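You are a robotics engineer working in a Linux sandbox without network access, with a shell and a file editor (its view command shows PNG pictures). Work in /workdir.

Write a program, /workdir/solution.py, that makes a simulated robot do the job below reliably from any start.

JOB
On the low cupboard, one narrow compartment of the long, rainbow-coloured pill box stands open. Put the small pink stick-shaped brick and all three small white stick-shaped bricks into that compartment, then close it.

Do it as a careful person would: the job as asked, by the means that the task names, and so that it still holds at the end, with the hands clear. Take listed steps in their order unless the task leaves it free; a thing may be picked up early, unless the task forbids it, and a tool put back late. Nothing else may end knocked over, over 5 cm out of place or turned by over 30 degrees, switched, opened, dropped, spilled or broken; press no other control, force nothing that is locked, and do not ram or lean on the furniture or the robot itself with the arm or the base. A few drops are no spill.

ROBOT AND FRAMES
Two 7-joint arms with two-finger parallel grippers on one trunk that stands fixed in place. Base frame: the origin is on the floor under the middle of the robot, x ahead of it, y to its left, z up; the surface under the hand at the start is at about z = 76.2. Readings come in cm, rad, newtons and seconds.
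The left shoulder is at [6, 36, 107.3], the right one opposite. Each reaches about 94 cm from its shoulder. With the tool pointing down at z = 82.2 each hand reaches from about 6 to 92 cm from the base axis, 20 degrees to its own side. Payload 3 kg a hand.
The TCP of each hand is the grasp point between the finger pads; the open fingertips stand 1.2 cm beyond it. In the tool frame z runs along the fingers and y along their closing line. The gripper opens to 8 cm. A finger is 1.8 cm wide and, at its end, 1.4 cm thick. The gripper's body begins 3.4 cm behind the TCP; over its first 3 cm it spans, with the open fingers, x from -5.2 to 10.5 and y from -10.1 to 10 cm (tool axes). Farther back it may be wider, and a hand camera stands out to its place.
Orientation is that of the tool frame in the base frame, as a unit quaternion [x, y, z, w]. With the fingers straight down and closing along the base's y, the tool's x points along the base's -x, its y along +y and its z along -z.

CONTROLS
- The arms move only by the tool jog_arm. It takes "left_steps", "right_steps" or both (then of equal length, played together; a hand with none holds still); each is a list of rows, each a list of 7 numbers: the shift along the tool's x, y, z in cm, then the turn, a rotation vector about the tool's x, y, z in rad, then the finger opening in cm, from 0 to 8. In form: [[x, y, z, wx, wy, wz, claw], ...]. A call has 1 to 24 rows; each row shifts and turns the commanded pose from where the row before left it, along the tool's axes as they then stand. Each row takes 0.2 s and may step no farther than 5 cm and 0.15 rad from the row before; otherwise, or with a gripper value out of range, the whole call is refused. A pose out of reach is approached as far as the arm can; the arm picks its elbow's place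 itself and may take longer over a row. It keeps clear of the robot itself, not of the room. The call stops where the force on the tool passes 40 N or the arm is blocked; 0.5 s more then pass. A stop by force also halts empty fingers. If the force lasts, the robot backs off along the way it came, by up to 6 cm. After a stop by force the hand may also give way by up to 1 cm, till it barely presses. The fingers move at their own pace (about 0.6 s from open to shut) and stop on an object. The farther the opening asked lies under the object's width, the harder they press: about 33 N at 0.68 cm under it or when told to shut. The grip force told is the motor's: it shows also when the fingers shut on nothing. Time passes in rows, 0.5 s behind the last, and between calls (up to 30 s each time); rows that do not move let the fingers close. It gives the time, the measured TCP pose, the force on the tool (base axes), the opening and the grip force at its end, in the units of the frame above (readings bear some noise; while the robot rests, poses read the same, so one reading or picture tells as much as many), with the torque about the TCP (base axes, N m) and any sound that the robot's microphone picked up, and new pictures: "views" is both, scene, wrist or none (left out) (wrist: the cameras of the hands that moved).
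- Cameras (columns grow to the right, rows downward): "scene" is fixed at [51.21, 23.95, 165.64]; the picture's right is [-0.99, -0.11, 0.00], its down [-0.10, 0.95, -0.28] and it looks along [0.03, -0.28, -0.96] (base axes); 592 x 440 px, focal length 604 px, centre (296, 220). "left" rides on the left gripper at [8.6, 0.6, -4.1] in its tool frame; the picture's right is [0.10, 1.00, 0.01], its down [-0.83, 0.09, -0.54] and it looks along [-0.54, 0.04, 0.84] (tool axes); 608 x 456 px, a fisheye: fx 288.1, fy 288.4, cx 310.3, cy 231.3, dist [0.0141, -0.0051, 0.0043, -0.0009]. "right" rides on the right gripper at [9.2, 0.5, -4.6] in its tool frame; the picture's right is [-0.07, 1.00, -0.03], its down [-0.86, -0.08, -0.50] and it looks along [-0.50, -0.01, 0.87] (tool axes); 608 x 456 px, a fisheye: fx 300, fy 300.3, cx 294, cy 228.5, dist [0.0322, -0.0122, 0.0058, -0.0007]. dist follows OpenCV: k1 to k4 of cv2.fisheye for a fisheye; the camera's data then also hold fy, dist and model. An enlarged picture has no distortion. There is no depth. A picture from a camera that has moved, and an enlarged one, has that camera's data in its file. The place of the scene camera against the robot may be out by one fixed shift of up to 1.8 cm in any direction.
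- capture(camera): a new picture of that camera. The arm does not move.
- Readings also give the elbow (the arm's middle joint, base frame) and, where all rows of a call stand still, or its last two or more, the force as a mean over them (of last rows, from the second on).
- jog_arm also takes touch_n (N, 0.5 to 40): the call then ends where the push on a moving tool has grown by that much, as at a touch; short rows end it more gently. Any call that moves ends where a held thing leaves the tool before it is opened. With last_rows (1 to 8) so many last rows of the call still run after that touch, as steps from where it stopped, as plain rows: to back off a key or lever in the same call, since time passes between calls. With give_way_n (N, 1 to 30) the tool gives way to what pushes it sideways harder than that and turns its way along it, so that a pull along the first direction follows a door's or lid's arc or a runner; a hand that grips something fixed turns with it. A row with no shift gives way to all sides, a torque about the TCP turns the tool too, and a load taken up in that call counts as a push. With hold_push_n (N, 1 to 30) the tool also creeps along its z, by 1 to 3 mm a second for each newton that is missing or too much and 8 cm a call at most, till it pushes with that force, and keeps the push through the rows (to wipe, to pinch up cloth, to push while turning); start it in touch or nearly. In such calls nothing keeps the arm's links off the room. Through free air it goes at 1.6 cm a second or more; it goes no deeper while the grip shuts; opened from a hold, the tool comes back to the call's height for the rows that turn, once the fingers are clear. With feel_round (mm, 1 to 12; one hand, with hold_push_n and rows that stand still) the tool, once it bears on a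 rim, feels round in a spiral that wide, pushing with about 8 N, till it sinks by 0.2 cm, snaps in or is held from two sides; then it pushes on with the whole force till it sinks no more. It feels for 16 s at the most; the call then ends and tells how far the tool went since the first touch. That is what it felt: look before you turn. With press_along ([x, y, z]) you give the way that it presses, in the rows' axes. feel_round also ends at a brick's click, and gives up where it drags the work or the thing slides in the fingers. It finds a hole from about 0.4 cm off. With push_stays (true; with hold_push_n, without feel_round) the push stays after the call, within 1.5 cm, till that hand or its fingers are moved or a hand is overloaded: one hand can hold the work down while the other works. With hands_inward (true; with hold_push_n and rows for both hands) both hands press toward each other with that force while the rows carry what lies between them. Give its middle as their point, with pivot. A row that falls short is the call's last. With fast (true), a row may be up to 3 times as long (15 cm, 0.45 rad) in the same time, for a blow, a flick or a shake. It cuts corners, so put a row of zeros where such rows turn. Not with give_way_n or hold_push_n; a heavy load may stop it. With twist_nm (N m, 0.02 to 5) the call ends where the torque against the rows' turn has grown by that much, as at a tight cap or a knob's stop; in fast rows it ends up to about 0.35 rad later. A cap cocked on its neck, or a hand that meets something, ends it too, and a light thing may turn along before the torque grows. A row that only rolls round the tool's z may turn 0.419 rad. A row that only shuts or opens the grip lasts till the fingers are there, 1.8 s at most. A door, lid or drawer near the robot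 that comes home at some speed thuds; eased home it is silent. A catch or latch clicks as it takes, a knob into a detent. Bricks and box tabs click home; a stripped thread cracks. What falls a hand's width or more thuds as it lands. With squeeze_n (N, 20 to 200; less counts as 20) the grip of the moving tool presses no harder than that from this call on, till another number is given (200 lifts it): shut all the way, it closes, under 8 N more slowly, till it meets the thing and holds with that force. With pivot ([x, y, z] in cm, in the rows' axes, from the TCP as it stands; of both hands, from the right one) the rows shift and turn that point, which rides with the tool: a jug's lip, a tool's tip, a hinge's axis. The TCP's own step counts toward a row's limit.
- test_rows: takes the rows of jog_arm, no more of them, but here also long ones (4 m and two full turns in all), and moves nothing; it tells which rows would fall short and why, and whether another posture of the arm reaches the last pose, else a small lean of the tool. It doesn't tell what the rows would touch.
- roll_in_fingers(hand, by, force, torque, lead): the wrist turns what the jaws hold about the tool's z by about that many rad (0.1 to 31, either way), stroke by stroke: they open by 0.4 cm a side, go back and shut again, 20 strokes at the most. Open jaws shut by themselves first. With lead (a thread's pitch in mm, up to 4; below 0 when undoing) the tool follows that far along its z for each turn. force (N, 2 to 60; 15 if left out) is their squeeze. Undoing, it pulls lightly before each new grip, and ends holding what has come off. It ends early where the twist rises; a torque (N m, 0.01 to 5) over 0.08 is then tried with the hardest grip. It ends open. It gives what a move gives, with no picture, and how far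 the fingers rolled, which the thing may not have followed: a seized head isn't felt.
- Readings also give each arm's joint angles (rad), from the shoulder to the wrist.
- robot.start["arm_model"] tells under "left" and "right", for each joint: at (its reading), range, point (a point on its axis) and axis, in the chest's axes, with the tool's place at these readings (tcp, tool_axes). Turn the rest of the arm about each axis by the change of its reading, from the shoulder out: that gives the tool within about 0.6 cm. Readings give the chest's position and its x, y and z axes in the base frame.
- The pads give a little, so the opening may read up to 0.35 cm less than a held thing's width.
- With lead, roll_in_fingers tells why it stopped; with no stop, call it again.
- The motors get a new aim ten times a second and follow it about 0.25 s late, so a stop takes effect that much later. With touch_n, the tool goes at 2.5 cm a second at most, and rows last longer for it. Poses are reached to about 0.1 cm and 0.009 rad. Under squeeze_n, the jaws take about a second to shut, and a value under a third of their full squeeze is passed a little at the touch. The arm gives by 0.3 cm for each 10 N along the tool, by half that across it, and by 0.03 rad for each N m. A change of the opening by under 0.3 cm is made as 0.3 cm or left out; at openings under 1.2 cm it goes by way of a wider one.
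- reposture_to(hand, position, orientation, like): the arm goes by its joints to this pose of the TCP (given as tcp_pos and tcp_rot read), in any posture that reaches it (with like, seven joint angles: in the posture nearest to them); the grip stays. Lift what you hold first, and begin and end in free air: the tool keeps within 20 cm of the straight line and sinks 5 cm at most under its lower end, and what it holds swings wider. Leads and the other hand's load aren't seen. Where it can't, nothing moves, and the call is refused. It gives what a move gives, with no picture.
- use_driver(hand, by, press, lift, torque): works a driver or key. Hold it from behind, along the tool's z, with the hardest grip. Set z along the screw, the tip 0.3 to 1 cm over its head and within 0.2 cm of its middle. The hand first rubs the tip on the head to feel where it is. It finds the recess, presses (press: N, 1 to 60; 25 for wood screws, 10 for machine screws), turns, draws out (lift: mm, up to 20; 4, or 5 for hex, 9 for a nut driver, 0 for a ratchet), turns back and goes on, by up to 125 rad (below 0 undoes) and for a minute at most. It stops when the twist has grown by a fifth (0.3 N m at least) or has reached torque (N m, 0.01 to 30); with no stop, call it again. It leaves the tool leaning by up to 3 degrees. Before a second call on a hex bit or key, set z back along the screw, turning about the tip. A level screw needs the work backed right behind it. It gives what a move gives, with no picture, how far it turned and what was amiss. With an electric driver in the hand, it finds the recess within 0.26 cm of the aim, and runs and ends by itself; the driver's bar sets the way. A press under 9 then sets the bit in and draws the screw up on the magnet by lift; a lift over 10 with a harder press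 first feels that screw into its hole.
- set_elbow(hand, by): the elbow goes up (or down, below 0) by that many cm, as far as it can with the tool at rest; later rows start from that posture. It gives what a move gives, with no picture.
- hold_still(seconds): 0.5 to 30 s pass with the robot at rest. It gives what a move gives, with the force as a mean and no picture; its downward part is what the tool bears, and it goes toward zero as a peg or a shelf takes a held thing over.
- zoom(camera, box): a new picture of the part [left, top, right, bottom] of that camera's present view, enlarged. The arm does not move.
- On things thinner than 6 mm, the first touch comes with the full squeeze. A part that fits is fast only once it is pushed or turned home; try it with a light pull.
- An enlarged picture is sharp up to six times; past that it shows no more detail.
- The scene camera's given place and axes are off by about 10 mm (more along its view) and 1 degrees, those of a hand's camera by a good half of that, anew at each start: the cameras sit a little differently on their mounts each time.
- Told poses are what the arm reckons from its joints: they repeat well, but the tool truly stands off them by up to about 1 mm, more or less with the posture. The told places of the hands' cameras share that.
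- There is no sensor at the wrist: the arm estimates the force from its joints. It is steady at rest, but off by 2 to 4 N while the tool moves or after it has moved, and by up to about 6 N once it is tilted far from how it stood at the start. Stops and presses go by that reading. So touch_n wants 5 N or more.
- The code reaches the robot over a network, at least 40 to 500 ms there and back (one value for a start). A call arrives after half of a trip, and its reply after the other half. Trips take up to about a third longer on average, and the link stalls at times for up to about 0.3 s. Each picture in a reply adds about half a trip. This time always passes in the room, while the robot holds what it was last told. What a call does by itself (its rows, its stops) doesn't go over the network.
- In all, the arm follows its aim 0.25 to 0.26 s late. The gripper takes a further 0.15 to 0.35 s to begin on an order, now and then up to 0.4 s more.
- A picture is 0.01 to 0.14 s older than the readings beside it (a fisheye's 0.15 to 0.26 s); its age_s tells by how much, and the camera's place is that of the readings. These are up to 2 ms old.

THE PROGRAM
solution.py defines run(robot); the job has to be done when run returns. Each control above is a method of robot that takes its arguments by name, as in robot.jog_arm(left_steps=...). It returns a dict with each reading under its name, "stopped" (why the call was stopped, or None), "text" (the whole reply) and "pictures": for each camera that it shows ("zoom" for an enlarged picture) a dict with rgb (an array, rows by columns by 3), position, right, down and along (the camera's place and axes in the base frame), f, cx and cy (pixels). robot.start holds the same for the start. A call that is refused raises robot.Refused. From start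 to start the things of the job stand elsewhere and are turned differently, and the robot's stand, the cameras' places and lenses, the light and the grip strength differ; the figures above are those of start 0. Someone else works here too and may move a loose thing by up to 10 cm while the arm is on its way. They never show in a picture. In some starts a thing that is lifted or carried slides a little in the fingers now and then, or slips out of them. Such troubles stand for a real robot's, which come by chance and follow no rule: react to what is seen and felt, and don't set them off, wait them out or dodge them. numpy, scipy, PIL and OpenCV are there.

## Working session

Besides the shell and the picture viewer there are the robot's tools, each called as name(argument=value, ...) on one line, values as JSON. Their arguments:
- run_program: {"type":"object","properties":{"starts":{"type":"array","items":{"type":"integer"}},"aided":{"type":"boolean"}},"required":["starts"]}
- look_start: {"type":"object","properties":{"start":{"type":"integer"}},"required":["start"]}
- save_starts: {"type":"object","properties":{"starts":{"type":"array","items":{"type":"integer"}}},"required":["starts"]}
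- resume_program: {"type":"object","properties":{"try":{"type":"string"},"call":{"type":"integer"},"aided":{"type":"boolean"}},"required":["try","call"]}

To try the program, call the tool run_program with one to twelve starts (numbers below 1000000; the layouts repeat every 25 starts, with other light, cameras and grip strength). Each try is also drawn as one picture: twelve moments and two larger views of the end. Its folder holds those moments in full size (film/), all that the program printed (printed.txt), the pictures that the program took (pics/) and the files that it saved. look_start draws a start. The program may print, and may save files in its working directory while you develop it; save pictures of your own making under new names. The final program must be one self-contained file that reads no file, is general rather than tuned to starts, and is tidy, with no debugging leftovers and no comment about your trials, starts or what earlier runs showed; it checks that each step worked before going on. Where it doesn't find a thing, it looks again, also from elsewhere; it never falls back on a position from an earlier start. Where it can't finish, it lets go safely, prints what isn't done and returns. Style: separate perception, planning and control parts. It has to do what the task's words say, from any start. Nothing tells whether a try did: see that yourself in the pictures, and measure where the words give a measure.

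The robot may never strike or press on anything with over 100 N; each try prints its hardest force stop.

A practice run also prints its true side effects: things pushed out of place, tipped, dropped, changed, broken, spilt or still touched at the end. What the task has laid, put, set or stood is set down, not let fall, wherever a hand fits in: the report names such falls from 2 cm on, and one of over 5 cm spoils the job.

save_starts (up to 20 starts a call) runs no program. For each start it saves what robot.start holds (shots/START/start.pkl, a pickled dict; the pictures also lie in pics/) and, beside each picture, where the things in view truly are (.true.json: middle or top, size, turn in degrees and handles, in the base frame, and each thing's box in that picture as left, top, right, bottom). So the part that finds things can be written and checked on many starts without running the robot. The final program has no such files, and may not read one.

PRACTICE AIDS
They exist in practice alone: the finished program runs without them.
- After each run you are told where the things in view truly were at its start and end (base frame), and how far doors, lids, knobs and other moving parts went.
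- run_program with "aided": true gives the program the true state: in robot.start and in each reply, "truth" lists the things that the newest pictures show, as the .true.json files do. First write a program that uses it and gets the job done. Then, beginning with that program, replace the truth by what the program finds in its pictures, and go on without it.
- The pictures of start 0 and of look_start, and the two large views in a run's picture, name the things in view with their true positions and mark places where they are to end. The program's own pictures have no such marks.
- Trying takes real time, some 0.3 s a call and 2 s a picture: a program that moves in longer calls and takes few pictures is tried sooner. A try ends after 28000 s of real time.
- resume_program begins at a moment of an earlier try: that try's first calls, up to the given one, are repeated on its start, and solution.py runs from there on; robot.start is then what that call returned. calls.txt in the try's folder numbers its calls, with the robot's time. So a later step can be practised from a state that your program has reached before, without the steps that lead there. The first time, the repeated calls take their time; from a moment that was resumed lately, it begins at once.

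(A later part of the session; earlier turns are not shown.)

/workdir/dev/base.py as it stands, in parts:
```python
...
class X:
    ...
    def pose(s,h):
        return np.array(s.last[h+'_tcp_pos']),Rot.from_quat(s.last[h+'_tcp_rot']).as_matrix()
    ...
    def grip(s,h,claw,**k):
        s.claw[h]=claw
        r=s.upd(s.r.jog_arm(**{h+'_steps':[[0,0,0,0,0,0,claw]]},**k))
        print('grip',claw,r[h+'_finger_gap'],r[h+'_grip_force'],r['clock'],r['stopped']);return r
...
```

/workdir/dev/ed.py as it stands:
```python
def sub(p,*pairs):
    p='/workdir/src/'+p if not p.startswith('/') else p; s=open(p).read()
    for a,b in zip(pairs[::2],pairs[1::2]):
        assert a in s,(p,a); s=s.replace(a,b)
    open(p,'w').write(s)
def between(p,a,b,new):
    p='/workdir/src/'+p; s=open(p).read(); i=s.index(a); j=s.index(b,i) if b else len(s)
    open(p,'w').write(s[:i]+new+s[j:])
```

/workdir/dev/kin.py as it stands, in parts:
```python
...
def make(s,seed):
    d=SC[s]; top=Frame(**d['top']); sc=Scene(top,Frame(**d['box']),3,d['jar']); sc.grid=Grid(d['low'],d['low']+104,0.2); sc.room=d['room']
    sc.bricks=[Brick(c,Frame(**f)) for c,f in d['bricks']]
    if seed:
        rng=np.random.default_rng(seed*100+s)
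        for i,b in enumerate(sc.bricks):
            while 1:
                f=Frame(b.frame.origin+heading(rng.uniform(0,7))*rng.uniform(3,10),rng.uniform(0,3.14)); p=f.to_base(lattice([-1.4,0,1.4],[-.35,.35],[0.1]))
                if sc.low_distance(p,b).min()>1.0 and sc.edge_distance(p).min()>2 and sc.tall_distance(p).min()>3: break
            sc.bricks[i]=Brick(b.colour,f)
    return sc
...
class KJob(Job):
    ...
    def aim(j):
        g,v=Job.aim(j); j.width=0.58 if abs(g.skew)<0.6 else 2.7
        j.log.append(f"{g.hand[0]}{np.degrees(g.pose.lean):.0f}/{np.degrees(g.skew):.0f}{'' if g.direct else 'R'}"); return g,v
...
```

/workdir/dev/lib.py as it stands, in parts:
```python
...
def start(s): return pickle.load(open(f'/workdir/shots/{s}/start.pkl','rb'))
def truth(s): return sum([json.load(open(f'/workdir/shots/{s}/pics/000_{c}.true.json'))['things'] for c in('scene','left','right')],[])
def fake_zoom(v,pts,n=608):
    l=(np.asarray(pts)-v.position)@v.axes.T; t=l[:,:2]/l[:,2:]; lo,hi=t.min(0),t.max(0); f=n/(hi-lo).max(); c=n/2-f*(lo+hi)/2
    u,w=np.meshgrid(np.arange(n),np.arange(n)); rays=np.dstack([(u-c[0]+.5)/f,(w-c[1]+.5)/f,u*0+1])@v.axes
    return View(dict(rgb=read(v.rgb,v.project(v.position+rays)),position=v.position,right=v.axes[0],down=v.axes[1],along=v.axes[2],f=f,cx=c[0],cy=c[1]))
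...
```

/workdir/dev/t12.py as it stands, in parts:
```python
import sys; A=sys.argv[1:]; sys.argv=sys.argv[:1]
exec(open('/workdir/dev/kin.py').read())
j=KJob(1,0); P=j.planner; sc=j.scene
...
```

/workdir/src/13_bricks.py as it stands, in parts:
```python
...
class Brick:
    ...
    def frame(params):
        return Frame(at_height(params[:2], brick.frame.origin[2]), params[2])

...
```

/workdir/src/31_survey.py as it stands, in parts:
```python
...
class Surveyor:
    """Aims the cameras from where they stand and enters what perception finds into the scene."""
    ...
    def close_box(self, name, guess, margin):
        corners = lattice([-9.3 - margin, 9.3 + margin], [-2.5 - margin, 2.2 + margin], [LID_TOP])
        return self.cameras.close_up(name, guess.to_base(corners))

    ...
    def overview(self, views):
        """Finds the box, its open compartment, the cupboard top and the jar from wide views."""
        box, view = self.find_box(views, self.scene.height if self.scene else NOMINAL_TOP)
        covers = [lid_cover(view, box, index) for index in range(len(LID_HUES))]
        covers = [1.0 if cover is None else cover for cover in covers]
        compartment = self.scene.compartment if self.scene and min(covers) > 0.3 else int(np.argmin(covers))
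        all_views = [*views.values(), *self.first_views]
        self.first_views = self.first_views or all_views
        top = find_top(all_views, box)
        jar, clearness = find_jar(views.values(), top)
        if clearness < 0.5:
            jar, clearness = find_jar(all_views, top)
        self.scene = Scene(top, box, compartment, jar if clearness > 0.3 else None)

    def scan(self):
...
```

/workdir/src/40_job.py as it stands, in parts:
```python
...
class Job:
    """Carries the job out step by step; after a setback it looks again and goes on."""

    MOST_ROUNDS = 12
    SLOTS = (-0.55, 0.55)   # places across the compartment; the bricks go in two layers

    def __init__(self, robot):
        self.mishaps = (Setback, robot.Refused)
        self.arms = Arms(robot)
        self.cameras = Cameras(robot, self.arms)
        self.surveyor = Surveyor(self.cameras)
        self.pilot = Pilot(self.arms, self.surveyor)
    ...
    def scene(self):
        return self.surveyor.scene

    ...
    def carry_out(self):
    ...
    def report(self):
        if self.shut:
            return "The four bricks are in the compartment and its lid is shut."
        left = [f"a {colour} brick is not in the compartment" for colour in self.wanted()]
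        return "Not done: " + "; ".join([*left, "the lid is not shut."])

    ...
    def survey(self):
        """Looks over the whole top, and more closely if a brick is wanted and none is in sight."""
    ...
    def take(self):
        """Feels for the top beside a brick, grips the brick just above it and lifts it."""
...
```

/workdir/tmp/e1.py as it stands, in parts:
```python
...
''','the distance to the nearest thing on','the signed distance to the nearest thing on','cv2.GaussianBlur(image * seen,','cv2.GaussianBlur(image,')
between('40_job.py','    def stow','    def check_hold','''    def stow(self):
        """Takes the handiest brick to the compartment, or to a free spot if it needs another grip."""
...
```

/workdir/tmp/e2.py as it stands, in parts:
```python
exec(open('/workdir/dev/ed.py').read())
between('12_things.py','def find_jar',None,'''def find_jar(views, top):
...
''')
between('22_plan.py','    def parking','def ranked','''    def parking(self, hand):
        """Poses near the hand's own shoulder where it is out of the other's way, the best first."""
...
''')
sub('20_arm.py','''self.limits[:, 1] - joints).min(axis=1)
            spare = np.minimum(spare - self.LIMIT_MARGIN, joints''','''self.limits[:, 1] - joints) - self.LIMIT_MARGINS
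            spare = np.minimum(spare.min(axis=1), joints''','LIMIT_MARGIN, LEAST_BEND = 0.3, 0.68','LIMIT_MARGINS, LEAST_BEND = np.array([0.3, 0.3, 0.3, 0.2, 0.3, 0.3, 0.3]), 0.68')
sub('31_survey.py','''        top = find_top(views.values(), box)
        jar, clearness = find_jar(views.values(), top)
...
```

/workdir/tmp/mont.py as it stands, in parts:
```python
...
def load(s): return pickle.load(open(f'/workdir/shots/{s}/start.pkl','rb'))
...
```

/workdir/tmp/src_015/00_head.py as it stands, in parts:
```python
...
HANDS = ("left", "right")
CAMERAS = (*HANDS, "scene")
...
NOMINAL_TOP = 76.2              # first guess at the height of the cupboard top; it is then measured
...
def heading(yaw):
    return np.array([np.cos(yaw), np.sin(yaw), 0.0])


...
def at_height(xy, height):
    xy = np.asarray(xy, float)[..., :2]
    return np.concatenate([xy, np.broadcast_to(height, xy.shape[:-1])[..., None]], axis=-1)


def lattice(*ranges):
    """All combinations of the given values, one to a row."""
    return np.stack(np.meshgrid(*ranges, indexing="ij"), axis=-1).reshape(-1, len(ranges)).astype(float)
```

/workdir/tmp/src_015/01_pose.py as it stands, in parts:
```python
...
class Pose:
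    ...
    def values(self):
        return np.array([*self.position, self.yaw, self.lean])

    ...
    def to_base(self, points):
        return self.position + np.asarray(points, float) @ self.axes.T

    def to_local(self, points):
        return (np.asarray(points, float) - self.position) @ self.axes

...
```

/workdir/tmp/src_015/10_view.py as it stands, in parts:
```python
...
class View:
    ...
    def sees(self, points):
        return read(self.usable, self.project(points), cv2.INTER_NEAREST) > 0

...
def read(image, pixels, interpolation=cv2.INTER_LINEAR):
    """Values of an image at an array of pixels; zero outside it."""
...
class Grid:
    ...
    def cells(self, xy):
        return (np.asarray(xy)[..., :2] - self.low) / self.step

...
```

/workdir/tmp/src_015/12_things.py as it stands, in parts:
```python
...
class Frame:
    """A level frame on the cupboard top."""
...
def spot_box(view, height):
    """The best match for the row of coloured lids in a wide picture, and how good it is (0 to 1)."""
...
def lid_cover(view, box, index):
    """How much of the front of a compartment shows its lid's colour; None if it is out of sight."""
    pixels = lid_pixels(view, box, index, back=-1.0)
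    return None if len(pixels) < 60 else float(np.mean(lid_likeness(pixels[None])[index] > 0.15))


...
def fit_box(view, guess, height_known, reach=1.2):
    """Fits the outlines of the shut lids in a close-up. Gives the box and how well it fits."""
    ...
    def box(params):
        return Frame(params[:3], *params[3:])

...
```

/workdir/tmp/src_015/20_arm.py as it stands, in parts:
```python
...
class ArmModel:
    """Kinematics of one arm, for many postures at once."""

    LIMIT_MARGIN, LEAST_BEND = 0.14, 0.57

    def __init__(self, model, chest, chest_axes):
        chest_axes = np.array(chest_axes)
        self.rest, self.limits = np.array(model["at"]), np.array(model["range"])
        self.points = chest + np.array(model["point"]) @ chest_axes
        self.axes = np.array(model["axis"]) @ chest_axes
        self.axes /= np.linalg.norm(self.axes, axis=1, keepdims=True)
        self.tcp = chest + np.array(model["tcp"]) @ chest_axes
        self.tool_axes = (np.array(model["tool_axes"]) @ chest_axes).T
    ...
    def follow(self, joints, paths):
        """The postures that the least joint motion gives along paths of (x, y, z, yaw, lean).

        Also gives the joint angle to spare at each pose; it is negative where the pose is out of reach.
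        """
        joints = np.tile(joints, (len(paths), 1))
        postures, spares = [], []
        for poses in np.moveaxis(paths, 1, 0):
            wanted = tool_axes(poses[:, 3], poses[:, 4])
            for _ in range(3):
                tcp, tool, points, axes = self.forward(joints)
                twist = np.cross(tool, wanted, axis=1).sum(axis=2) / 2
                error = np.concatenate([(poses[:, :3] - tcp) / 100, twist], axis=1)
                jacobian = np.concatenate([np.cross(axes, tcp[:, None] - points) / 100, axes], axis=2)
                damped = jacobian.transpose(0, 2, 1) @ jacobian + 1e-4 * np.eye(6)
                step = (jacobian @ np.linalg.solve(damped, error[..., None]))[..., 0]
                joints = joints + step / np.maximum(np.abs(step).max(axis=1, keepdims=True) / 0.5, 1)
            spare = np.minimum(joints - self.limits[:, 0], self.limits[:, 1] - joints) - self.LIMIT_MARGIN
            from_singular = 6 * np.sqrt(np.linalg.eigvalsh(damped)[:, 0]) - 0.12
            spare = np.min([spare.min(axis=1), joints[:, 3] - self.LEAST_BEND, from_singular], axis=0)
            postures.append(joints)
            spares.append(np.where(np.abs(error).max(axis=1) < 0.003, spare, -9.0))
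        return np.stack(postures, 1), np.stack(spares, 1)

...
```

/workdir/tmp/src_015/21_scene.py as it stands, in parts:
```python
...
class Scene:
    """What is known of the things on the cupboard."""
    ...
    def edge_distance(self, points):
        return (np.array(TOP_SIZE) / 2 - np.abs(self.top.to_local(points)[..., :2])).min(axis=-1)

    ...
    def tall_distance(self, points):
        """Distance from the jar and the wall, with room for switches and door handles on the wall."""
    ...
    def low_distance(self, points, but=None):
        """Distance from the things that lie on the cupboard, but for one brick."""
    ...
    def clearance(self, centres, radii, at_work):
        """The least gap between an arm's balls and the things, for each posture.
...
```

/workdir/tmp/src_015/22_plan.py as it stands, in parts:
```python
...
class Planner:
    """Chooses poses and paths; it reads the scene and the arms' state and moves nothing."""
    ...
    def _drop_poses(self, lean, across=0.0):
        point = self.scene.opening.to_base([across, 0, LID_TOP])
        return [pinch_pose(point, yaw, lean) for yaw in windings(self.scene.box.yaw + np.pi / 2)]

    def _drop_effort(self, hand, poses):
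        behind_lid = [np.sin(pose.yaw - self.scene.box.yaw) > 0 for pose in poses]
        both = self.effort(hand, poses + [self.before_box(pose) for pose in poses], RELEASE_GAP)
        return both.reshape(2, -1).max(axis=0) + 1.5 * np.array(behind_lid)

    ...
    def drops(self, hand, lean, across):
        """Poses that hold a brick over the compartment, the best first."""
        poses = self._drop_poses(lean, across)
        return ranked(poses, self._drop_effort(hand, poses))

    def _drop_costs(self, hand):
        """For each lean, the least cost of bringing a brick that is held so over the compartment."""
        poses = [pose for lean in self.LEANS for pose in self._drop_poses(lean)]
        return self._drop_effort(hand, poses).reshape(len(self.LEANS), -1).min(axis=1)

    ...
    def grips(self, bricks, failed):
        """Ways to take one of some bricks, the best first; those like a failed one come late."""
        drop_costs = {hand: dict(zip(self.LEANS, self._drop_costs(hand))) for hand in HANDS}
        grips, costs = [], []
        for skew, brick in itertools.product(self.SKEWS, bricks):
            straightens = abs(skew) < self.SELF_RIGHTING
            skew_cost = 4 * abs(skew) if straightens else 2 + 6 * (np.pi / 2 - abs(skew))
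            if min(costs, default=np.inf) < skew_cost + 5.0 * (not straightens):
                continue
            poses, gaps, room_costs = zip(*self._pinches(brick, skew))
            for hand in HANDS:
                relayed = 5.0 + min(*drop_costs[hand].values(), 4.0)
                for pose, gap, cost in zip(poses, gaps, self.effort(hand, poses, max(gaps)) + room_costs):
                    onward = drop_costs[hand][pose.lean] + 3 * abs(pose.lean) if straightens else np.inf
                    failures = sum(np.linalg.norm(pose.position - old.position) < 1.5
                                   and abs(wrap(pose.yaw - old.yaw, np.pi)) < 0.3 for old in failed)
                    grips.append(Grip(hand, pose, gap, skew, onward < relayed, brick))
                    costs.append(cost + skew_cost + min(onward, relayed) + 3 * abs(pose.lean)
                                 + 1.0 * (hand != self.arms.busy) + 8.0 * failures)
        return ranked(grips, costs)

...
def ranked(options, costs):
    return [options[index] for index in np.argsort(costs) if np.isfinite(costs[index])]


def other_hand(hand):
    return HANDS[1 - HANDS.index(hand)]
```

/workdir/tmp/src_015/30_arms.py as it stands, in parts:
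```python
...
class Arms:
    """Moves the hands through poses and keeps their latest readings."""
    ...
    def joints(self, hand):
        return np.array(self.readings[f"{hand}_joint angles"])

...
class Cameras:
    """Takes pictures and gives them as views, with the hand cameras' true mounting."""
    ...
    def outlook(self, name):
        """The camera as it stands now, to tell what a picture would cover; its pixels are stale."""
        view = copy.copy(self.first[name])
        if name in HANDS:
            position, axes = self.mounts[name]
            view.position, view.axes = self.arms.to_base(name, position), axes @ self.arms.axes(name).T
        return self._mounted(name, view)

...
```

```bash
cd /workdir && python - <<'EOF'
exec(open('dev/ed.py').read())
sub('20_arm.py','''    LIMIT_MARGIN, LEAST_BEND = 0.14, 0.57
''','''    LIMIT_MARGIN = 0.14
    LEAST_ELBOW_BEND = 0.57
    LEAST_WRIST_BEND, MOST_FOREARM_ROLL = -0.03, 1.55       # beyond these the wrist flips over
''','''            spare = np.min([spare.min(axis=1), joints[:, 3] - self.LEAST_BEND, from_singular], axis=0)
''','''            from_flip = np.minimum(joints[:, 5] - self.LEAST_WRIST_BEND, self.MOST_FOREARM_ROLL - np.abs(joints[:, 4]))
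            spare = np.min([spare.min(axis=1), joints[:, 3] - self.LEAST_ELBOW_BEND, from_singular, from_flip], axis=0)
''')
sub('/workdir/dev/kin.py','''        for i,b in enumerate(sc.bricks):
            while 1:''','''        if seed>=100:
            pts=at_height(sc.grid.xy,sc.height); taken=(sc.room<0)&((np.abs(sc.box.to_local(pts))>[12.5,8,9]).any(axis=2)); taken=taken.astype(np.uint8)
            o,i=(cv2.distanceTransform(p,cv2.DIST_L2,5) for p in(1-taken,taken)); sc.room=(o-i)*0.2; old=sc.box
            while 1:
                f=Frame(old.origin+heading(rng.uniform(0,7))*rng.uniform(0,10),rng.uniform(0,6.28) if seed%2 else old.yaw); p=f.to_base(lattice(np.linspace(-9.3,9.3,9),[-2.4,2.2,4.5],[0]))
                if read(sc.room,sc.grid.cells(p)).min()>1 and sc.edge_distance(p).min()>0.5 and sc.tall_distance(p).min()>4: break
            sc.box=f
        for i,b in enumerate(sc.bricks):
            p=b.frame.to_base(lattice([-1.4,0,1.4],[-.35,.35],[0.1]))
            if seed>=100 and rng.random()<0.6 and sc.low_distance(p,b).min()>1.5: continue
            while 1:''')
EOF
(timeout 570 python dev/kin.py 0 1 > tmp/k0.txt & timeout 570 python dev/kin.py 101 102 > tmp/k1.txt & wait); cut -c1-200 tmp/k0.txt tmp/k1.txt
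```

```text
0 0 OK  r0/0 r0/0 r14/0 r-21/-20 cl1.1 hi4 ed4 6s  
0 1 OK  l0/0 l0/0 u r0/0 u u l28/-70R u l0/0 cl1.2 hi4 ed8 9s  
0 2 OK  l0/0 u l0/10 l0/0 u u r-14/0 u u u cl1.1 hi4 ed3 5s  
0 5 OK  r0/0 r0/0 r0/0 r0/0 cl1.2 hi4 ed2 3s  
0 7 OK  r0/0 r0/10 r0/0 r0/-30 u cl1.2 hi4 ed5 5s  
0 8 OK  l0/0 l0/0 l0/0 l-21/0 u cl1.2 hi4 ed4 5s  
0 9 OK  r0/0 r0/0 r0/30 r35/-30 cl1.1 hi4 ed3 5s  
0 11 OK  r0/0 r0/0 r0/0 r-21/-20 cl1.1 hi4 ed6 5s  
0 13 OK  r0/10 r0/0 r0/0 r0/0 u cl1.2 hi4 ed7 5s  
0 14 OK  r0/0 r0/0 r0/0 r0/0 cl1.3 hi4 ed8 3s  
0 17 OK  r-7/0 r28/0 u u r-14/0 r35/0 u cl0.9 hi4 ed8 7s  
0 19 OK  r0/0 r0/0 r0/0 r0/0 cl1.2 hi4 ed5 4s  
101 0 OK  r0/0 r0/30 r-21/-10 r-21/-10 cl1.2 hi4 ed4 6s  
101 1 OK  l0/0 u l0/-30 u r7/0 u u l28/90R l0/0 cl1.0 hi4 ed8 11s  
101 2 OK  l0/0 u l0/0 l0/30 u r-14/0 u u cl1.2 hi4 ed5 5s  
101 5 OK  l0/0 u l0/0 l0/0 l28/80R l0/0 cl0.7 hi4 ed2 8s  
101 7 OK  r0/0 r0/0 r0/20 l0/0 u u cl1.2 hi4 ed7 6s  
101 8 OK  l0/0 l0/0 l0/0 l0/0 cl1.2 hi4 ed6 4s  
101 9 OK  l0/0 l0/0 u l0/0 r28/30 u cl1.2 hi4 ed6 6s  
101 11 OK  l0/0 u r0/30 u r-21/0 r35/30 cl-0.0 hi4 ed6 11s  
101 13 OK  r0/0 r7/0 r14/0 r7/0 cl1.3 hi4 ed6 8s  
101 14 OK  r0/0 r0/0 r0/20 r0/0 cl1.0 hi4 ed9 6s  
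101 17 OK  r-7/0 r21/0 u r0/-10 u u r35/10 u cl1.4 hi4 ed9 8s  
101 19 OK  r0/0 r0/0 r0/0 r0/0 cl1.2 hi4 ed3 4s  
```

```bash
cd /workdir && cat dev/scenes.py | cut -c1-260
```

```text
# store the first surveyed scene of each layout (replayed with the run's own program)
import sys,glob,pickle,os,re,io,contextlib
exec(open('/workdir/dev/lib.py').read())
out=pickle.load(open('/workdir/tmp/scenes.pkl','rb')) if os.path.exists('/workdir/tmp/scenes.pkl') else {}
for d in sorted(glob.glob('/workdir/runs/*_start*')):
    s=int(d.split('start')[1])
    if s in out or s>19 or not os.path.exists(d+'/rec.pkl') or '006_' in d: continue
    G={}; exec(open(d+'/solution.py').read().split('# ---------------- development')[0],G)
    j=G['Job'](Replay(d)); j.get_bearings(); j.survey(); sc=j.scene
    out[s]=dict(top=vars(sc.top),box=vars(sc.box),jar=sc.jar,bricks=[(b.colour,vars(b.frame)) for b in sc.bricks[:4]],low=sc.grid.low,room=sc.room)
pickle.dump(out,open('/workdir/tmp/scenes.pkl','wb')); print(sorted(out))
```

```bash
cd /workdir && sed -i "s#glob.glob('/workdir/runs/\*_start\*')#glob.glob('/workdir/runs/012_start*')#" dev/scenes.py && python dev/scenes.py && export OMP_NUM_THREADS=1 OPENBLAS_NUM_THREADS=1 && (nohup sh -c 'python dev/kin.py 0 4; python dev/kin.py 100 106' > tmp/k0.txt 2>&1 & nohup python dev/kin.py 106 116 > tmp/k1.txt 2>&1 &) ; sleep 1; cat src/12_things.py | sed -n 75,210p
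```

```text
[0, 1, 2, 3, 4, 5, 6, 7, 8, 9, 10, 11, 12, 13, 14, 15, 16, 17, 18, 19]

    def to_local(self, points):
        return (np.asarray(points, float) - self.origin) @ turned(self.yaw) / self.scale

    def moved(self, shift):
        return replace(self, origin=self.origin + shift)


def lid_x(index):
    return (index - len(LID_HUES) // 2) * PITCH


def spot_box(view, height):
    """The best match for the row of coloured lids in a wide picture, and how good it is (0 to 1)."""
    grid = Grid((10, -100), (115, 100), 0.4)
    rgb, seen = grid.picture(view, height + LID_TOP)
    maps = [cv2.GaussianBlur(np.sqrt(found) * seen, (0, 0), 1.2) for found in lid_likeness(rgb)]
    cool = sum(np.sqrt(cv2.blur(found, (25, 25)) + 1e-6) for found in maps[3:])
    near = np.array(np.unravel_index(cool.argmax(), cool.shape))[::-1]
    centres = near + lattice(np.arange(-28, 29), np.arange(-28, 29))
    best = (-1.0, None)
    for yaw in np.radians(np.arange(0, 360, 4)):
        scores = sum(read(found, centres + (turned(yaw) @ [lid_x(i), y, 0])[:2] / grid.step)
                     for i, found in enumerate(maps) for y in (-1.4, 1.4)) / (2 * len(maps) - 2)
        if scores.max() > best[0]:
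            best = scores.max(), Frame(at_height(grid.place(centres[scores.argmax()]), height), yaw)
    return best[1], best[0]


def lid_pixels(view, box, index, front=-1.85, back=1.85):
    points = box.to_base(lattice(lid_x(index) + np.linspace(-0.9, 0.9, 12),
                                 np.linspace(front, back, 16), [LID_TOP]))
    return read(view.rgb, view.project(points))[view.sees(points)]


def lid_cover(view, box, index):
    """How much of the front of a compartment shows its lid's colour; None if it is out of sight."""
    pixels = lid_pixels(view, box, index, back=-1.0)
    return None if len(pixels) < 60 else float(np.mean(lid_likeness(pixels[None])[index] > 0.15))


def prism_edges(sides, middle, low, high, eye):
    """The outline that an upright prism shows to an eye: a side's foot if it is seen, else its top."""
    edges = []
    for start, end in np.asarray(sides, float):
        outward = (end - start)[::-1] * [1, -1]
        outward *= np.sign(outward @ (start - middle))
        height = low if outward @ (eye[:2] - start) > 0 else high
        edges.append(at_height([start, end, middle], height))
    return np.array(edges)


def fit_box(view, guess, height_known, reach=1.2):
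    """Fits the outlines of the shut lids in a close-up. Gives the box and how well it fits."""
    smooth = cv2.GaussianBlur(view.rgb, (0, 0), 1.0)
    eye = guess.to_local(view.position)
    edges, images = [], []
    for index in range(len(LID_HUES)):
        pixels = lid_pixels(view, guess, index)
        own = pixels[lid_likeness(pixels[None])[index][0] > 0.15] if len(pixels) else []
        if len(own) < 60 or (lid_cover(view, guess, index) or 0) < 0.3:
            continue
        x, half = lid_x(index), LID_HALF_WIDTH
        back, tab = [(x - 0.9, LID_BACK), (x + 0.9, LID_BACK)], [(x - 0.5, TAB_FRONT), (x + 0.5, TAB_FRONT)]
        flanks = [[(x + side, -1.7), (x + side, 1.7)] for side in (-half, half)]
        outline = [*prism_edges([back], (x, 0), RIM_HEIGHT + 0.05, LID_TOP, eye),
                   *prism_edges([tab, *flanks], (x, 0), LID_TOP - 0.14, LID_TOP, eye)]
        outline = [edge for edge in outline if view.sees(guess.to_base(edge[:2])).all()]
        edges += outline
        images += [likeness(smooth, np.median(own, axis=0), 0.2)] * len(outline)
    if len(edges) < 10:
        return guess, 0.0

    def box(params):
        return Frame(params[:3], *params[3:])

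    pixels_per_cm = view.pixels_per_cm(guess.to_base([0, 0, LID_TOP]))
    spread = [3, 3, 0.002, 0.3, 0.02] if height_known else [3, 3, 1, 0.3, 0.0002]
    reaches = np.maximum(np.array([reach, 0.6 * reach, 0.4, 0.25, 0.15, 0.15]) * pixels_per_cm, 3.5)
    params, quality = fit_edges(lambda p: view.project(box(p).to_base(edges)), images,
                                [*guess.origin, guess.yaw, guess.scale], spread, reaches, 0.25, 6)
    return box(params), quality


def find_top(views, box):
    """The cupboard top's frame, with x toward the wall, from the outline of the wood around the box."""
    grid = Grid(box.origin - 90, box.origin + 90, 0.5)
    wood, weight = 0.0, 1e-3
    for view in views:
        rgb, seen = grid.picture(view, box.origin[2])
        tint = chroma(cv2.GaussianBlur(rgb, (0, 0), 0.7)) - wood_around(view, box.origin, 15)
        wood, weight = wood + (ramp(woodness(tint), 0.05, 0.4) - 0.5) * seen, weight + seen
    wood = (wood / np.maximum(weight, 1)).astype(np.float32)
    depth, length = (int(size / grid.step) for size in TOP_SIZE)
    across, along = np.arange(-50, 50, grid.step), np.arange(-85, 85, grid.step)
    local = lattice(across, along, [0]).reshape(len(across), len(along), 3)
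    best = (-np.inf, None)
    for yaw in np.radians(np.arange(-70, 70.1, 1.0)):
        sums = cv2.integral(read(wood, grid.cells(Frame(box.origin, yaw).to_base(local))))
        rows, columns = len(across) - depth - 12, len(along) - length - 12

        def total(first_row, last_row, first_column, last_column):
            def corner(row, column):
                return sums[6 + row:6 + row + rows, 6 + column:6 + column + columns]
            return (corner(last_row, last_column) - corner(first_row, last_column)
                    - corner(last_row, first_column) + corner(first_row, first_column))

        score = (0.1 * total(0, depth, 0, length)
                 + 2 * (total(depth - 4, depth, 0, length) - total(depth, depth + 4, 0, length))
                 + total(0, depth, 0, 6) - total(0, depth, -6, 0)
                 + total(0, depth, length - 6, length) - total(0, depth, length, length + 6))
        row, column = np.unravel_index(score.argmax(), score.shape)
        if score[row, column] > best[0]:
            middle = local[row + 6 + depth // 2, column + 6 + length // 2] - [0.25, 0.25, 0]
            best = score[row, column], Frame(Frame(box.origin, yaw).to_base(middle), yaw)
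    return best[1]


def find_jar(views, top):
    """The foot of the tall glass jar, found by its round yellow lid, and how clearly it shows."""
    grid = Grid(top.origin - 60, top.origin + 60, 0.4)
    on_top = (np.abs(top.to_local(at_height(grid.xy, 0))[..., :2]) < np.array(TOP_SIZE) / 2).all(axis=2)
    places = grid.xy[on_top]
    circle = np.array([heading(angle)[:2] for angle in np.radians(np.arange(0, 360, 15))])
    score = 0.0
    for view in views:
        rgb, seen = grid.picture(view, top.origin[2] + JAR_HEIGHT - 0.8)
        tint = chroma(cv2.GaussianBlur(rgb, (0, 0), 0.8)) - wood_around(view, top.origin, 18)
        yellowness = np.where(seen, tint @ [-0.5, -0.87], np.nan).astype(np.float32)
        core, inner, outer = (read(yellowness, grid.cells(places[:, None] + radius * circle), cv2.INTER_NEAREST)
                              for radius in (JAR_RADIUS / 2, JAR_RADIUS - 0.6, JAR_RADIUS + 1.0))
        even = ramp(np.abs(inner - core), 0.2, 0.1) * ramp(core, 0.04, 0.15) * ramp(core, 1.2, 0.9)
        score = score + np.nan_to_num(even * ramp(inner - outer, 0.05, 0.2)).mean(axis=1) ** 2
    return at_height(places[score.argmax()], top.origin[2]), float(score.max())
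```

```bash
cd /workdir && cat > dev/overtest.py <<'EOF'
exec(open('/workdir/dev/lib.py').read())
SC=pickle.load(open('/workdir/tmp/scenes.pkl','rb'))
for s in sorted(int(s) for s in os.listdir('/workdir/shots')):
    if s<20 or (sys.argv[1:] and str(s) not in sys.argv): continue
    st=start(s); robot=type('R',(),{'start':st}); arms=Arms(robot); C=Cameras(robot,arms); C.close_up=lambda n,p:fake_zoom(C.outlook(n),p); S=Surveyor(C)
    T=[t for t in truth(s) if t['name']=='parts box'][0]; ref=SC[s%25]; B=Frame(np.array(T['top'])-[0,0,.16],np.radians(T['yaw']))
    V={n:C.outlook(n) for n in CAMERAS}; sp=[]
    for n in HANDS:
        f,q=spot_box(V[n],NOMINAL_TOP); z=S.close_box(n,B,2.5); b,qq=fit_box(z,spot_box(z,B.origin[2])[0],True)
        cov=[lid_cover(z,b,i) for i in range(7)]; cov=np.array([np.nan if c is None else c for c in cov])
        if V[n].sees(B.to_base([[-9,0,2],[9,0,2]])).all(): sp.append(f"{q:.2f}/{qq:.2f}/{np.nanmin(np.delete(cov,3)):.1f}@{np.nanargmin(np.where(np.arange(7)==3,9,cov))}/{cov[3]:.1f}")
    try: S.overview(V); sc=S.scene
    except Setback as e: print(s,e,sp); continue
    print(s,'c',sc.compartment,'box %.1f'%np.linalg.norm(sc.box.origin-B.origin),'top',np.round(Frame(**ref['top']).to_local(sc.top.origin)[:2]),'%.0f'%np.degrees(sc.top.yaw-ref['top']['yaw']),'jar',None if sc.jar is None else '%.1f'%np.linalg.norm((sc.jar-ref['jar'])[:2]),*sp,flush=True)
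EOF
OMP_NUM_THREADS=1 timeout 570 python dev/overtest.py 2>&1 | cut -c1-130
```

```text
619 c 3 box 0.3 top [-0.  1.] -1 jar 1.1 0.76/0.27/1.0@0/0.0 0.85/0.38/1.0@0/0.0
1000 c 3 box 0.9 top [1. 0.] -1 jar 0.9 0.79/0.21/1.0@0/0.0 0.83/0.46/1.0@0/0.0
1026 c 3 box 0.5 top [-1. -0.] 0 jar 0.2 0.76/0.32/1.0@0/0.0 0.73/0.13/1.0@4/0.0
1052 c 3 box 1.7 top [1. 2.] 1 jar 2.8 0.76/0.48/1.0@0/0.0 0.82/0.10/0.9@2/0.0
1078 c 3 box 2.8 top [ 2. -0.] 0 jar 1.5 0.85/0.25/1.0@0/0.0 0.80/0.17/0.9@0/0.0
1104 c 3 box 2.2 top [1. 1.] 0 jar 3.0 0.85/0.33/1.0@0/0.0 0.83/0.14/1.0@0/0.0
1130 c 3 box 1.1 top [-0. -1.] 1 jar 1.2 0.84/0.32/1.0@0/0.0 0.85/0.15/1.0@0/0.0
1156 c 3 box 1.5 top [1. 1.] 0 jar 1.2 0.75/0.31/1.0@6/0.0 0.82/0.21/1.0@6/0.0
1182 c 3 box 1.9 top [-1. -0.] -1 jar 1.0 0.79/0.18/1.0@0/0.0 0.80/0.20/1.0@2/0.0
1208 c 3 box 1.7 top [2. 1.] 0 jar None 0.86/0.41/1.0@0/0.0 0.85/0.38/1.0@0/0.0
1234 c 3 box 1.6 top [-0.  1.] -1 jar 1.4 0.78/0.17/1.0@0/0.0 0.62/0.60/1.0@0/0.0
1260 the pill box is not in sight ['0.70/0.15/1.0@0/0.0', '0.82/0.14/1.0@2/0.0']
1286 c 3 box 1.4 top [ 0. -1.] 1 jar 0.7 0.83/0.45/1.0@0/0.0 0.78/0.21/1.0@0/0.0
1312 the pill box is not in sight ['0.81/0.30/0.9@6/0.0', '0.72/0.15/1.0@0/0.0']
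1338 c 3 box 0.4 top [-1.  0.] 0 jar None 0.81/0.21/1.0@2/0.0 0.85/0.49/1.0@0/0.0
1364 c 3 box 1.5 top [-1.  2.] -1 jar 1.0 0.76/0.27/1.0@6/0.0 0.79/0.22/1.0@0/0.0
1390 c 3 box 2.8 top [ 1. -3.] -1 jar 1.5 0.72/0.27/1.0@0/0.0 0.79/0.21/1.0@0/0.0
1416 c 3 box 0.7 top [ 0. -0.] 0 jar 1.5 0.80/0.44/1.0@0/0.0 0.85/0.21/1.0@0/0.0
1442 c 3 box 2.3 top [ 2. -4.] 1 jar None 0.77/0.32/0.9@2/0.0 0.83/0.28/1.0@0/0.0
1468 c 3 box 2.9 top [1. 0.] -1 jar 0.1 0.82/0.17/1.0@0/0.0 0.84/0.18/1.0@0/0.0
1494 c 3 box 2.2 top [-0.  0.] 0 jar 1.0 0.75/0.22/1.0@0/0.0 0.79/0.28/1.0@0/0.0
2000 c 3 box 1.1 top [0. 0.] 0 jar 0.7 0.81/0.34/1.0@0/0.0 0.76/0.27/1.0@0/0.0
2026 c 3 box 1.7 top [ 2. -0.] -1 jar 1.0 0.86/0.31/1.0@0/0.0 0.86/0.19/1.0@4/0.0
2052 c 3 box 0.5 top [-1.  1.] 0 jar 1.1 0.89/0.54/1.0@0/0.0 0.85/0.41/1.0@0/0.0
2078 c 3 box 2.4 top [ 3. -1.] -2 jar 0.4 0.80/0.25/1.0@0/0.0 0.86/0.27/1.0@0/0.0
2104 c 3 box 1.8 top [1. 1.] 0 jar 1.1 0.83/0.28/1.0@0/0.0 0.83/0.39/1.0@0/0.0
2130 c 3 box 1.2 top [ 0. -0.] 1 jar 0.3 0.81/0.37/1.0@0/0.0 0.77/0.21/1.0@0/0.0
2156 c 3 box 1.8 top [1. 0.] 0 jar 1.0 0.77/0.16/0.9@0/0.0 0.82/0.25/1.0@0/0.0
2182 c 3 box 2.2 top [-2.  1.] -1 jar 2.5 0.84/0.33/1.0@0/0.0 0.81/0.18/1.0@0/0.0
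2208 c 3 box 0.6 top [-1. -0.] 0 jar 0.2 0.81/0.18/1.0@2/0.0
2234 c 3 box 2.2 top [-0. -0.] 1 jar 0.9 0.64/0.18/0.9@2/0.0 0.73/0.20/1.0@0/0.0
2260 c 3 box 0.9 top [1. 0.] 0 jar 1.1 0.82/0.58/1.0@0/0.0 0.83/0.31/1.0@6/0.0
2286 c 3 box 4.6 top [ 2. -5.] 1 jar 1.7 0.87/0.32/1.0@0/0.0
2312 c 3 box 0.6 top [1. 0.] 1 jar 2.0 0.79/0.37/1.0@0/0.0 0.71/0.39/1.0@0/0.0
2338 the pill box is not in sight ['0.78/0.17/0.8@2/0.0', '0.84/0.32/1.0@0/0.0']
2364 c 3 box 3.9 top [-0. -0.] -1 jar 0.7 0.75/0.20/1.0@2/0.0 0.72/0.14/1.0@0/0.0
2390 c 3 box 0.3 top [ 0. -1.] 1 jar 1.0 0.79/0.20/1.0@0/0.0 0.81/0.35/1.0@0/0.0
2416 c 3 box 2.5 top [ 0. -2.] 1 jar 2.0 0.78/0.33/1.0@2/0.0 0.80/0.14/1.0@0/0.0
2442 c 3 box 0.5 top [-0.  0.] 0 jar None 0.82/0.22/1.0@0/0.0 0.84/0.67/1.0@0/0.0
2468 c 3 box 1.0 top [ 0. -0.] 0 jar 2.4 0.79/0.28/1.0@0/0.0 0.81/0.26/1.0@0/0.0
```

```bash
cd /workdir && for d in runs/012_* runs/015_* runs/017_*; do echo -n "${d#runs/} jar:"; grep find_jar $d/log.txt | sed -E 's/^\[([0-9]+)\].*\], ([0-9.]+)\].*/\1:\2/' | tr '\n' ' '; echo -n " box:"; grep fit_box $d/log.txt | sed -E 's/.*\), ([0-9.]+)\].*/\1/' | sort -n | head -2 | tr '\n' ' '; echo; done; grep -c . tmp/k0.txt tmp/k1.txt; grep -hE "BAD|s [0-9]" tmp/k0.txt tmp/k1.txt | cut -c1-220
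```

```text
012_start0 jar:5:0.94 12:0.98 34:0.96 90:0.97 147:0.97  box:[110]     refit_box . (0.2s) [131]     refit_box . (0.1s) 
012_start10 jar:5:0.53 12:0.88 84:0.91 115:0.90  box:[103]     refit_box . (0.2s) [127]    refit_box . (0.2s) 
012_start12 jar:5:1.00 12:0.49 12:1.50 32:0.56 87:0.55 125:0.54 170:0.55  box:[106]     refit_box . (0.1s) [158]     refit_box . (0.2s) 
012_start15 jar:5:0.62 14:0.99 87:0.99 142:0.99 162:0.99 227:0.99  box:[111]     refit_box None (0.6s) [117]     refit_box None (0.6s) 
012_start16 jar:5:0.51 14:0.96 32:0.96 133:0.96  box:[120]     refit_box . (0.1s) [146]    refit_box . (0.2s) 
012_start18 jar:5:0.91 14:0.95 97:0.95  box:[109]    refit_box . (0.1s) [35]     refit_box . (0.2s) 
012_start3 jar:5:1.01 12:1.00 97:1.00  box:[109]    refit_box . (0.2s) [33]     refit_box . (0.1s) 
012_start4 jar:5:0.87 12:0.53 36:0.43 36:0.91 118:0.43 118:0.93  box:[106]     refit_box . (0.1s) [130]    refit_box . (0.2s) 
012_start6 jar:5:1.03 12:1.00 102:1.00  box:0.00 [114]    refit_box . (0.1s) 
015_start125 jar:5:1.01 12:0.86 68:0.84 118:0.81  box:[106]     refit_box . (0.1s) [131]    refit_box . (0.1s) 
015_start151 jar:5:0.89 12:1.00 32:1.00 59:0.97 169:0.99  box:[118]     refit_box . (0.1s) [155]     refit_box . (0.1s) 
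015_start177 jar:5:1.51 12:1.00 107:0.98  box:[119]    refit_box . (0.1s) [33]     refit_box . (0.1s) 
015_start203 jar:5:0.92 12:0.89 96:0.88  box:[108]    refit_box . (0.1s) [33]     refit_box . (0.1s) 
015_start229 jar:5:0.96 14:0.88 98:0.97  box:[110]    refit_box . (0.1s) [34]     refit_box . (0.1s) 
015_start255 jar:5:1.17 12:1.00 93:0.99  box:[105]    refit_box . (0.1s) [32]     refit_box . (0.1s) 
015_start281 jar:5:0.91 12:1.00 95:1.00  box:[107]    refit_box . (0.2s) [33]     refit_box . (0.1s) 
015_start307 jar:5:0.98 14:0.94 102:0.91  box:[114]    refit_box . (0.1s) [36]     refit_box . (0.1s) 
015_start333 jar:5:1.10 12:0.79 83:0.80 104:0.78 137:0.77  box:[123]     refit_box . (0.1s) [150]    refit_box . (0.1s) 
015_start359 jar:5:0.84 12:0.95 103:0.99  box:[115]    refit_box . (0.1s) [33]     refit_box . (0.1s) 
015_start385 jar:5:0.87 14:0.87 108:0.84  box:[120]    refit_box . (0.1s) [36]     refit_box . (0.1s) 
015_start411 jar:5:0.43 5:0.43 12:0.77 37:0.75 117:0.73  box:[105]     refit_box . (0.1s) [129]    refit_box . (0.1s) 
017_start567 jar:5:0.88 14:0.94 43:0.91  box:[103]     refit_box . (0.1s) [121]     refit_box . (0.1s) 
017_start619 jar:5:0.61 12:1.00 30:1.00 54:0.99 109:1.00 158:1.00  box:[128]     refit_box . (0.1s) [146]     refit_box . (0.1s) 
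tmp/k0.txt:18
tmp/k1.txt:18
0 10 OK  l0/0 l0/0 l7/30 u u u r14/0 cl0.7 hi4 ed3 18s 1  no hand can get at a brick 
106 1 BAD l7/0 l7/0 r-7/0R l7/0 r-21/-70R u l7/0 u u cl1.5 hi4 ed9 24s 4  there is no clear path for the left hand 
```

```bash
cd /workdir && cat > dev/kdebug.py <<'EOF'
import sys
A=sys.argv[1:]; sys.argv=sys.argv[:1]
exec(open('/workdir/dev/kin.py').read())
lid_cover=lambda *a:1
def P(p): return f"({p.position} {np.degrees(p.yaw):.0f} {np.degrees(p.lean):.0f})"
_r=Planner.route
def route(s,hand,goal,gap,carrying=False):
    w=_r(s,hand,goal,gap,carrying)
    if not w:
        m=s.arms.models[hand]; q=s.arms.joints(hand)
        print('  no route',traceback.extract_stack()[-4].name,hand,P(s.arms.aim[hand]),'->',P(goal),carrying,'q',q,'spare',m.follow(q,s.arms.aim[hand].values[None,None])[1][0],'cl',s.clearance(hand,q[None],gap,with_other=True))
    return w
Planner.route=route
_w=Job.work
def work(j):
    try: return _w(j)
    except Setback: print(j.log,[f.name for f in traceback.extract_tb(sys.exc_info()[2])]); raise
Job.work=work
j=KJob(int(A[1]),int(A[0])); sc=j.scene
print('top',sc.top,'box',sc.top.to_local(sc.box.origin),np.degrees(sc.box.yaw-sc.top.yaw),'jar',sc.top.to_local(sc.jar)); print([(sc.top.to_local(b.frame.origin)[:2],round(np.degrees(b.frame.yaw-sc.top.yaw))) for b in sc.bricks])
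j.carry_out(); print(j.log,j.report())
EOF
OMP_NUM_THREADS=1 python dev/kdebug.py 106 1 | cut -c1-260 | head -40
```

```text
top Frame(origin=array([69.67, 10.71, 75.28]), yaw=np.float64(0.9075712110370514), scale=1.0) box [  1.66 -11.66   0.  ] 91.56908834668195 jar [-15.58 -34.17  -0.  ]
[(array([ -8.78, -17.39]), -10), (array([-7.3 , 14.74]), 100), (array([ -3.29, -16.93]), -47), (array([-10.04,   1.94]), 89)]
['l7/0'] ['work', 'work', 'stow', 'put_in', 'go']
Looking again: there is no clear path for the left hand
['l7/0', 'l7/0'] ['work', 'work', 'stow', 'put_in', 'go']
Looking again: there is no clear path for the left hand
['l7/0', 'l7/0', 'r-7/0R', 'l7/0'] ['work', 'work', 'stow', 'put_in', 'go']
Looking again: there is no clear path for the left hand
['l7/0', 'l7/0', 'r-7/0R', 'l7/0', 'r-21/-70R', 'u', 'l7/0'] ['work', 'work', 'stow', 'put_in', 'go']
Looking again: there is no clear path for the left hand
['l7/0', 'l7/0', 'r-7/0R', 'l7/0', 'r-21/-70R', 'u', 'l7/0', 'u', 'u'] Not done: a pink brick is not in the compartment; a white brick is not in the compartment; a white brick is not in the compartment; a white brick is not in the compartment; the lid is not s
```

```bash
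cd /workdir && cat > dev/t17.py <<'EOF'
import sys
A=sys.argv[1:]; sys.argv=sys.argv[:1]
exec(open('/workdir/dev/kin.py').read())
j=KJob(int(A[1]),int(A[0])); j.survey()
def show():
    p=j.planner
    for h in HANDS: print(h,j.arms.joints(h),p._drop_costs(h))
show(); j.take(); show()
p=j.planner; _f=ArmModel.follow
def follow(s,*a):
    q,sp=_f(s,*a); print(q[:,-1],sp[:,-1]); return q,sp
ArmModel.follow=follow; print(p._drop_effort('left',p._drop_poses(j.grip.pose.lean,-.55)))
EOF
OMP_NUM_THREADS=1 python dev/t17.py 106 1;  grep -c . tmp/k0.txt tmp/k1.txt; grep -hE "BAD|s [0-9]" tmp/k0.txt tmp/k1.txt | cut -c1-220
```

```text
left [ 0.03 -0.27  0.24  2.25  0.07  1.16  1.14] [  inf  5.31  5.73 12.43  5.59   inf  5.59   inf   inf   inf   inf]
right [ 0.17  0.52  0.11  1.23 -0.06  1.39 -0.63] [inf inf inf inf inf inf inf inf inf inf inf]
left [ 0.22  0.46  0.2   2.21 -0.17  0.61  0.06] [  inf  5.06  5.6  12.18  5.47   inf  5.47   inf   inf   inf   inf]
right [-0.1  -0.89 -0.05  2.48 -0.04  1.55  0.04] [inf inf inf inf inf inf inf inf inf inf inf]
[[ 0.32  1.38  0.32  0.57 -0.46  1.21 -1.66]
 [ 0.34  1.44  0.12  0.43  0.    1.31  1.3 ]
 [ 0.54  1.38 -0.34  0.59  0.23  1.18  4.47]
 [ 0.33  1.4   0.25  0.49 -0.38  1.24 -1.71]
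 [ 0.29  1.15  0.11  0.92  0.01  1.1   1.27]
 [ 0.48  1.42 -0.3   0.47  0.19  1.24  4.46]] [-0.01 -9.   -2.53 -0.08 -9.   -2.52]
[inf inf inf]
tmp/k0.txt:26
tmp/k1.txt:25
0 10 OK  l0/0 l0/0 l7/30 u u u r14/0 cl0.7 hi4 ed3 18s 1  no hand can get at a brick 
1 1 BAD l0/0 l0/0 u r-21/-30 u u cl1.5 hi4 ed9 15s 6  no hand can get at a brick 
106 1 BAD l7/0 l7/0 r-7/0R l7/0 r-21/-70R u l7/0 u u cl1.5 hi4 ed9 24s 4  there is no clear path for the left hand 
```

```bash
cd /workdir && python - <<'EOF'
exec(open('dev/ed.py').read())
sub('22_plan.py','''        """Poses that hold a brick over the compartment, the best first."""
        poses = self._drop_poses(lean, across)
        return ranked(poses, self._drop_effort(hand, poses))
''','''        """Poses that hold a brick over the compartment, the best first; a little askew if need be."""
        poses = [pose for tilt in (0, 0.12, -0.12) for pose in self._drop_poses(lean + tilt, across)]
        return ranked(poses, self._drop_effort(hand, poses) + [60 * abs(pose.lean - lean) for pose in poses])
''','''        grips, costs = [], []
        for skew''','''        least = {hand: min(drop_costs[hand].values()) for hand in HANDS}
        grips, costs = [], []
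        for skew''','relayed = 5.0 + min(*drop_costs[hand].values(), 4.0)','relayed = 5.0 + min(least[hand], max(least[other_hand(hand)], 4.0))')
sub('31_survey.py','''        self.scene = Scene(top, box, compartment, jar if clearness > 0.3 else None)
''','''        if clearness < 0.3:
            jar = self.scene.jar if self.scene else None
        self.scene = Scene(top, box, compartment, jar)
''')
sub('40_job.py','MOST_ROUNDS = 12','MOST_ROUNDS = 18')
EOF
python dev/build.py; sleep 560; grep -c . tmp/k0.txt tmp/k1.txt; grep -hE "BAD|s [0-9]|cl-|cl0.[0-2]" tmp/k0.txt tmp/k1.txt | cut -c1-220
```

```text
1904 lines
tmp/k0.txt:114
tmp/k1.txt:113
0 10 OK  l0/0 l0/0 l7/30 u u u r14/0 cl0.7 hi4 ed3 18s 1  no hand can get at a brick 
1 1 BAD l0/0 l0/0 u r-21/-30 u u cl1.5 hi4 ed9 15s 6  no hand can get at a brick 
1 10 BAD r0/0 l0/0 u u l-14/-30 u u u cl1.0 hi4 ed4 13s 6  no hand can get at a brick 
2 10 OK  r0/0 l0/0 l-14/30 u r0/0 cl-1.2 hi4 ed5 10s  
3 10 BAD l0/0 l0/0 u l-14/-20 u u cl1.5 hi4 ed5 10s 6  no hand can get at a brick 
100 10 OK  l0/0 l0/0 u l0/30 u u r14/0 cl0.7 hi4 ed3 12s 1  no hand can get at a brick 
100 13 OK  r0/0 r0/0 u u r0/0 r0/0 u u cl0.0 hi4 ed9 6s  
101 10 OK  r0/0 u l0/0 u u l0/0 u u r14/0 cl0.7 hi4 ed3 15s 1  no hand can get at a brick 
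101 11 OK  l0/0 u r0/30 u r-21/0 r35/30 cl-0.0 hi4 ed6 13s  
106 1 BAD l7/0 l7/0 r-7/0R l7/0 r-21/-70R u l7/0 u u cl1.5 hi4 ed9 24s 4  there is no clear path for the left hand 
107 7 OK  l0/0 l0/0 l0/0 l42/-10 u cl0.2 hi4 ed4 6s  
107 10 BAD l0/0 l0/30 l-14/0 u u u cl1.4 hi4 ed3 10s 6  no hand can get at a brick 
108 10 BAD l0/0 l0/0 l0/-10 u u cl1.5 hi4 ed3 8s 6  no hand can get at a brick 
109 13 BAD r0/0 u u r0/0 u r0/0 cl1.5 hi4 ed7 9s 6  no hand can get at a brick 
109 14 BAD r-21/0 u r-21/0 r-21/0 r-14/0 cl1.5 hi4 ed6 6s 5  no hand can get behind the lid 
110 10 OK  r0/0 u l0/0 l0/0 u u u r14/0 cl0.7 hi4 ed3 12s 1  no hand can get at a brick 
110 17 OK  l-7/0 r-14/0 u r14/-20 l49/30R l0/0 cl0.0 hi4 ed4 12s  
111 1 BAD r0/0 r0/0 r0/90R r0/0 cl1.5 hi4 ed5 10s 6  no hand can get at a brick 
111 10 OK  l0/0 l0/0 l0/-10 u u r14/0 u cl0.7 hi4 ed5 15s 1  no hand can get at a brick 
```

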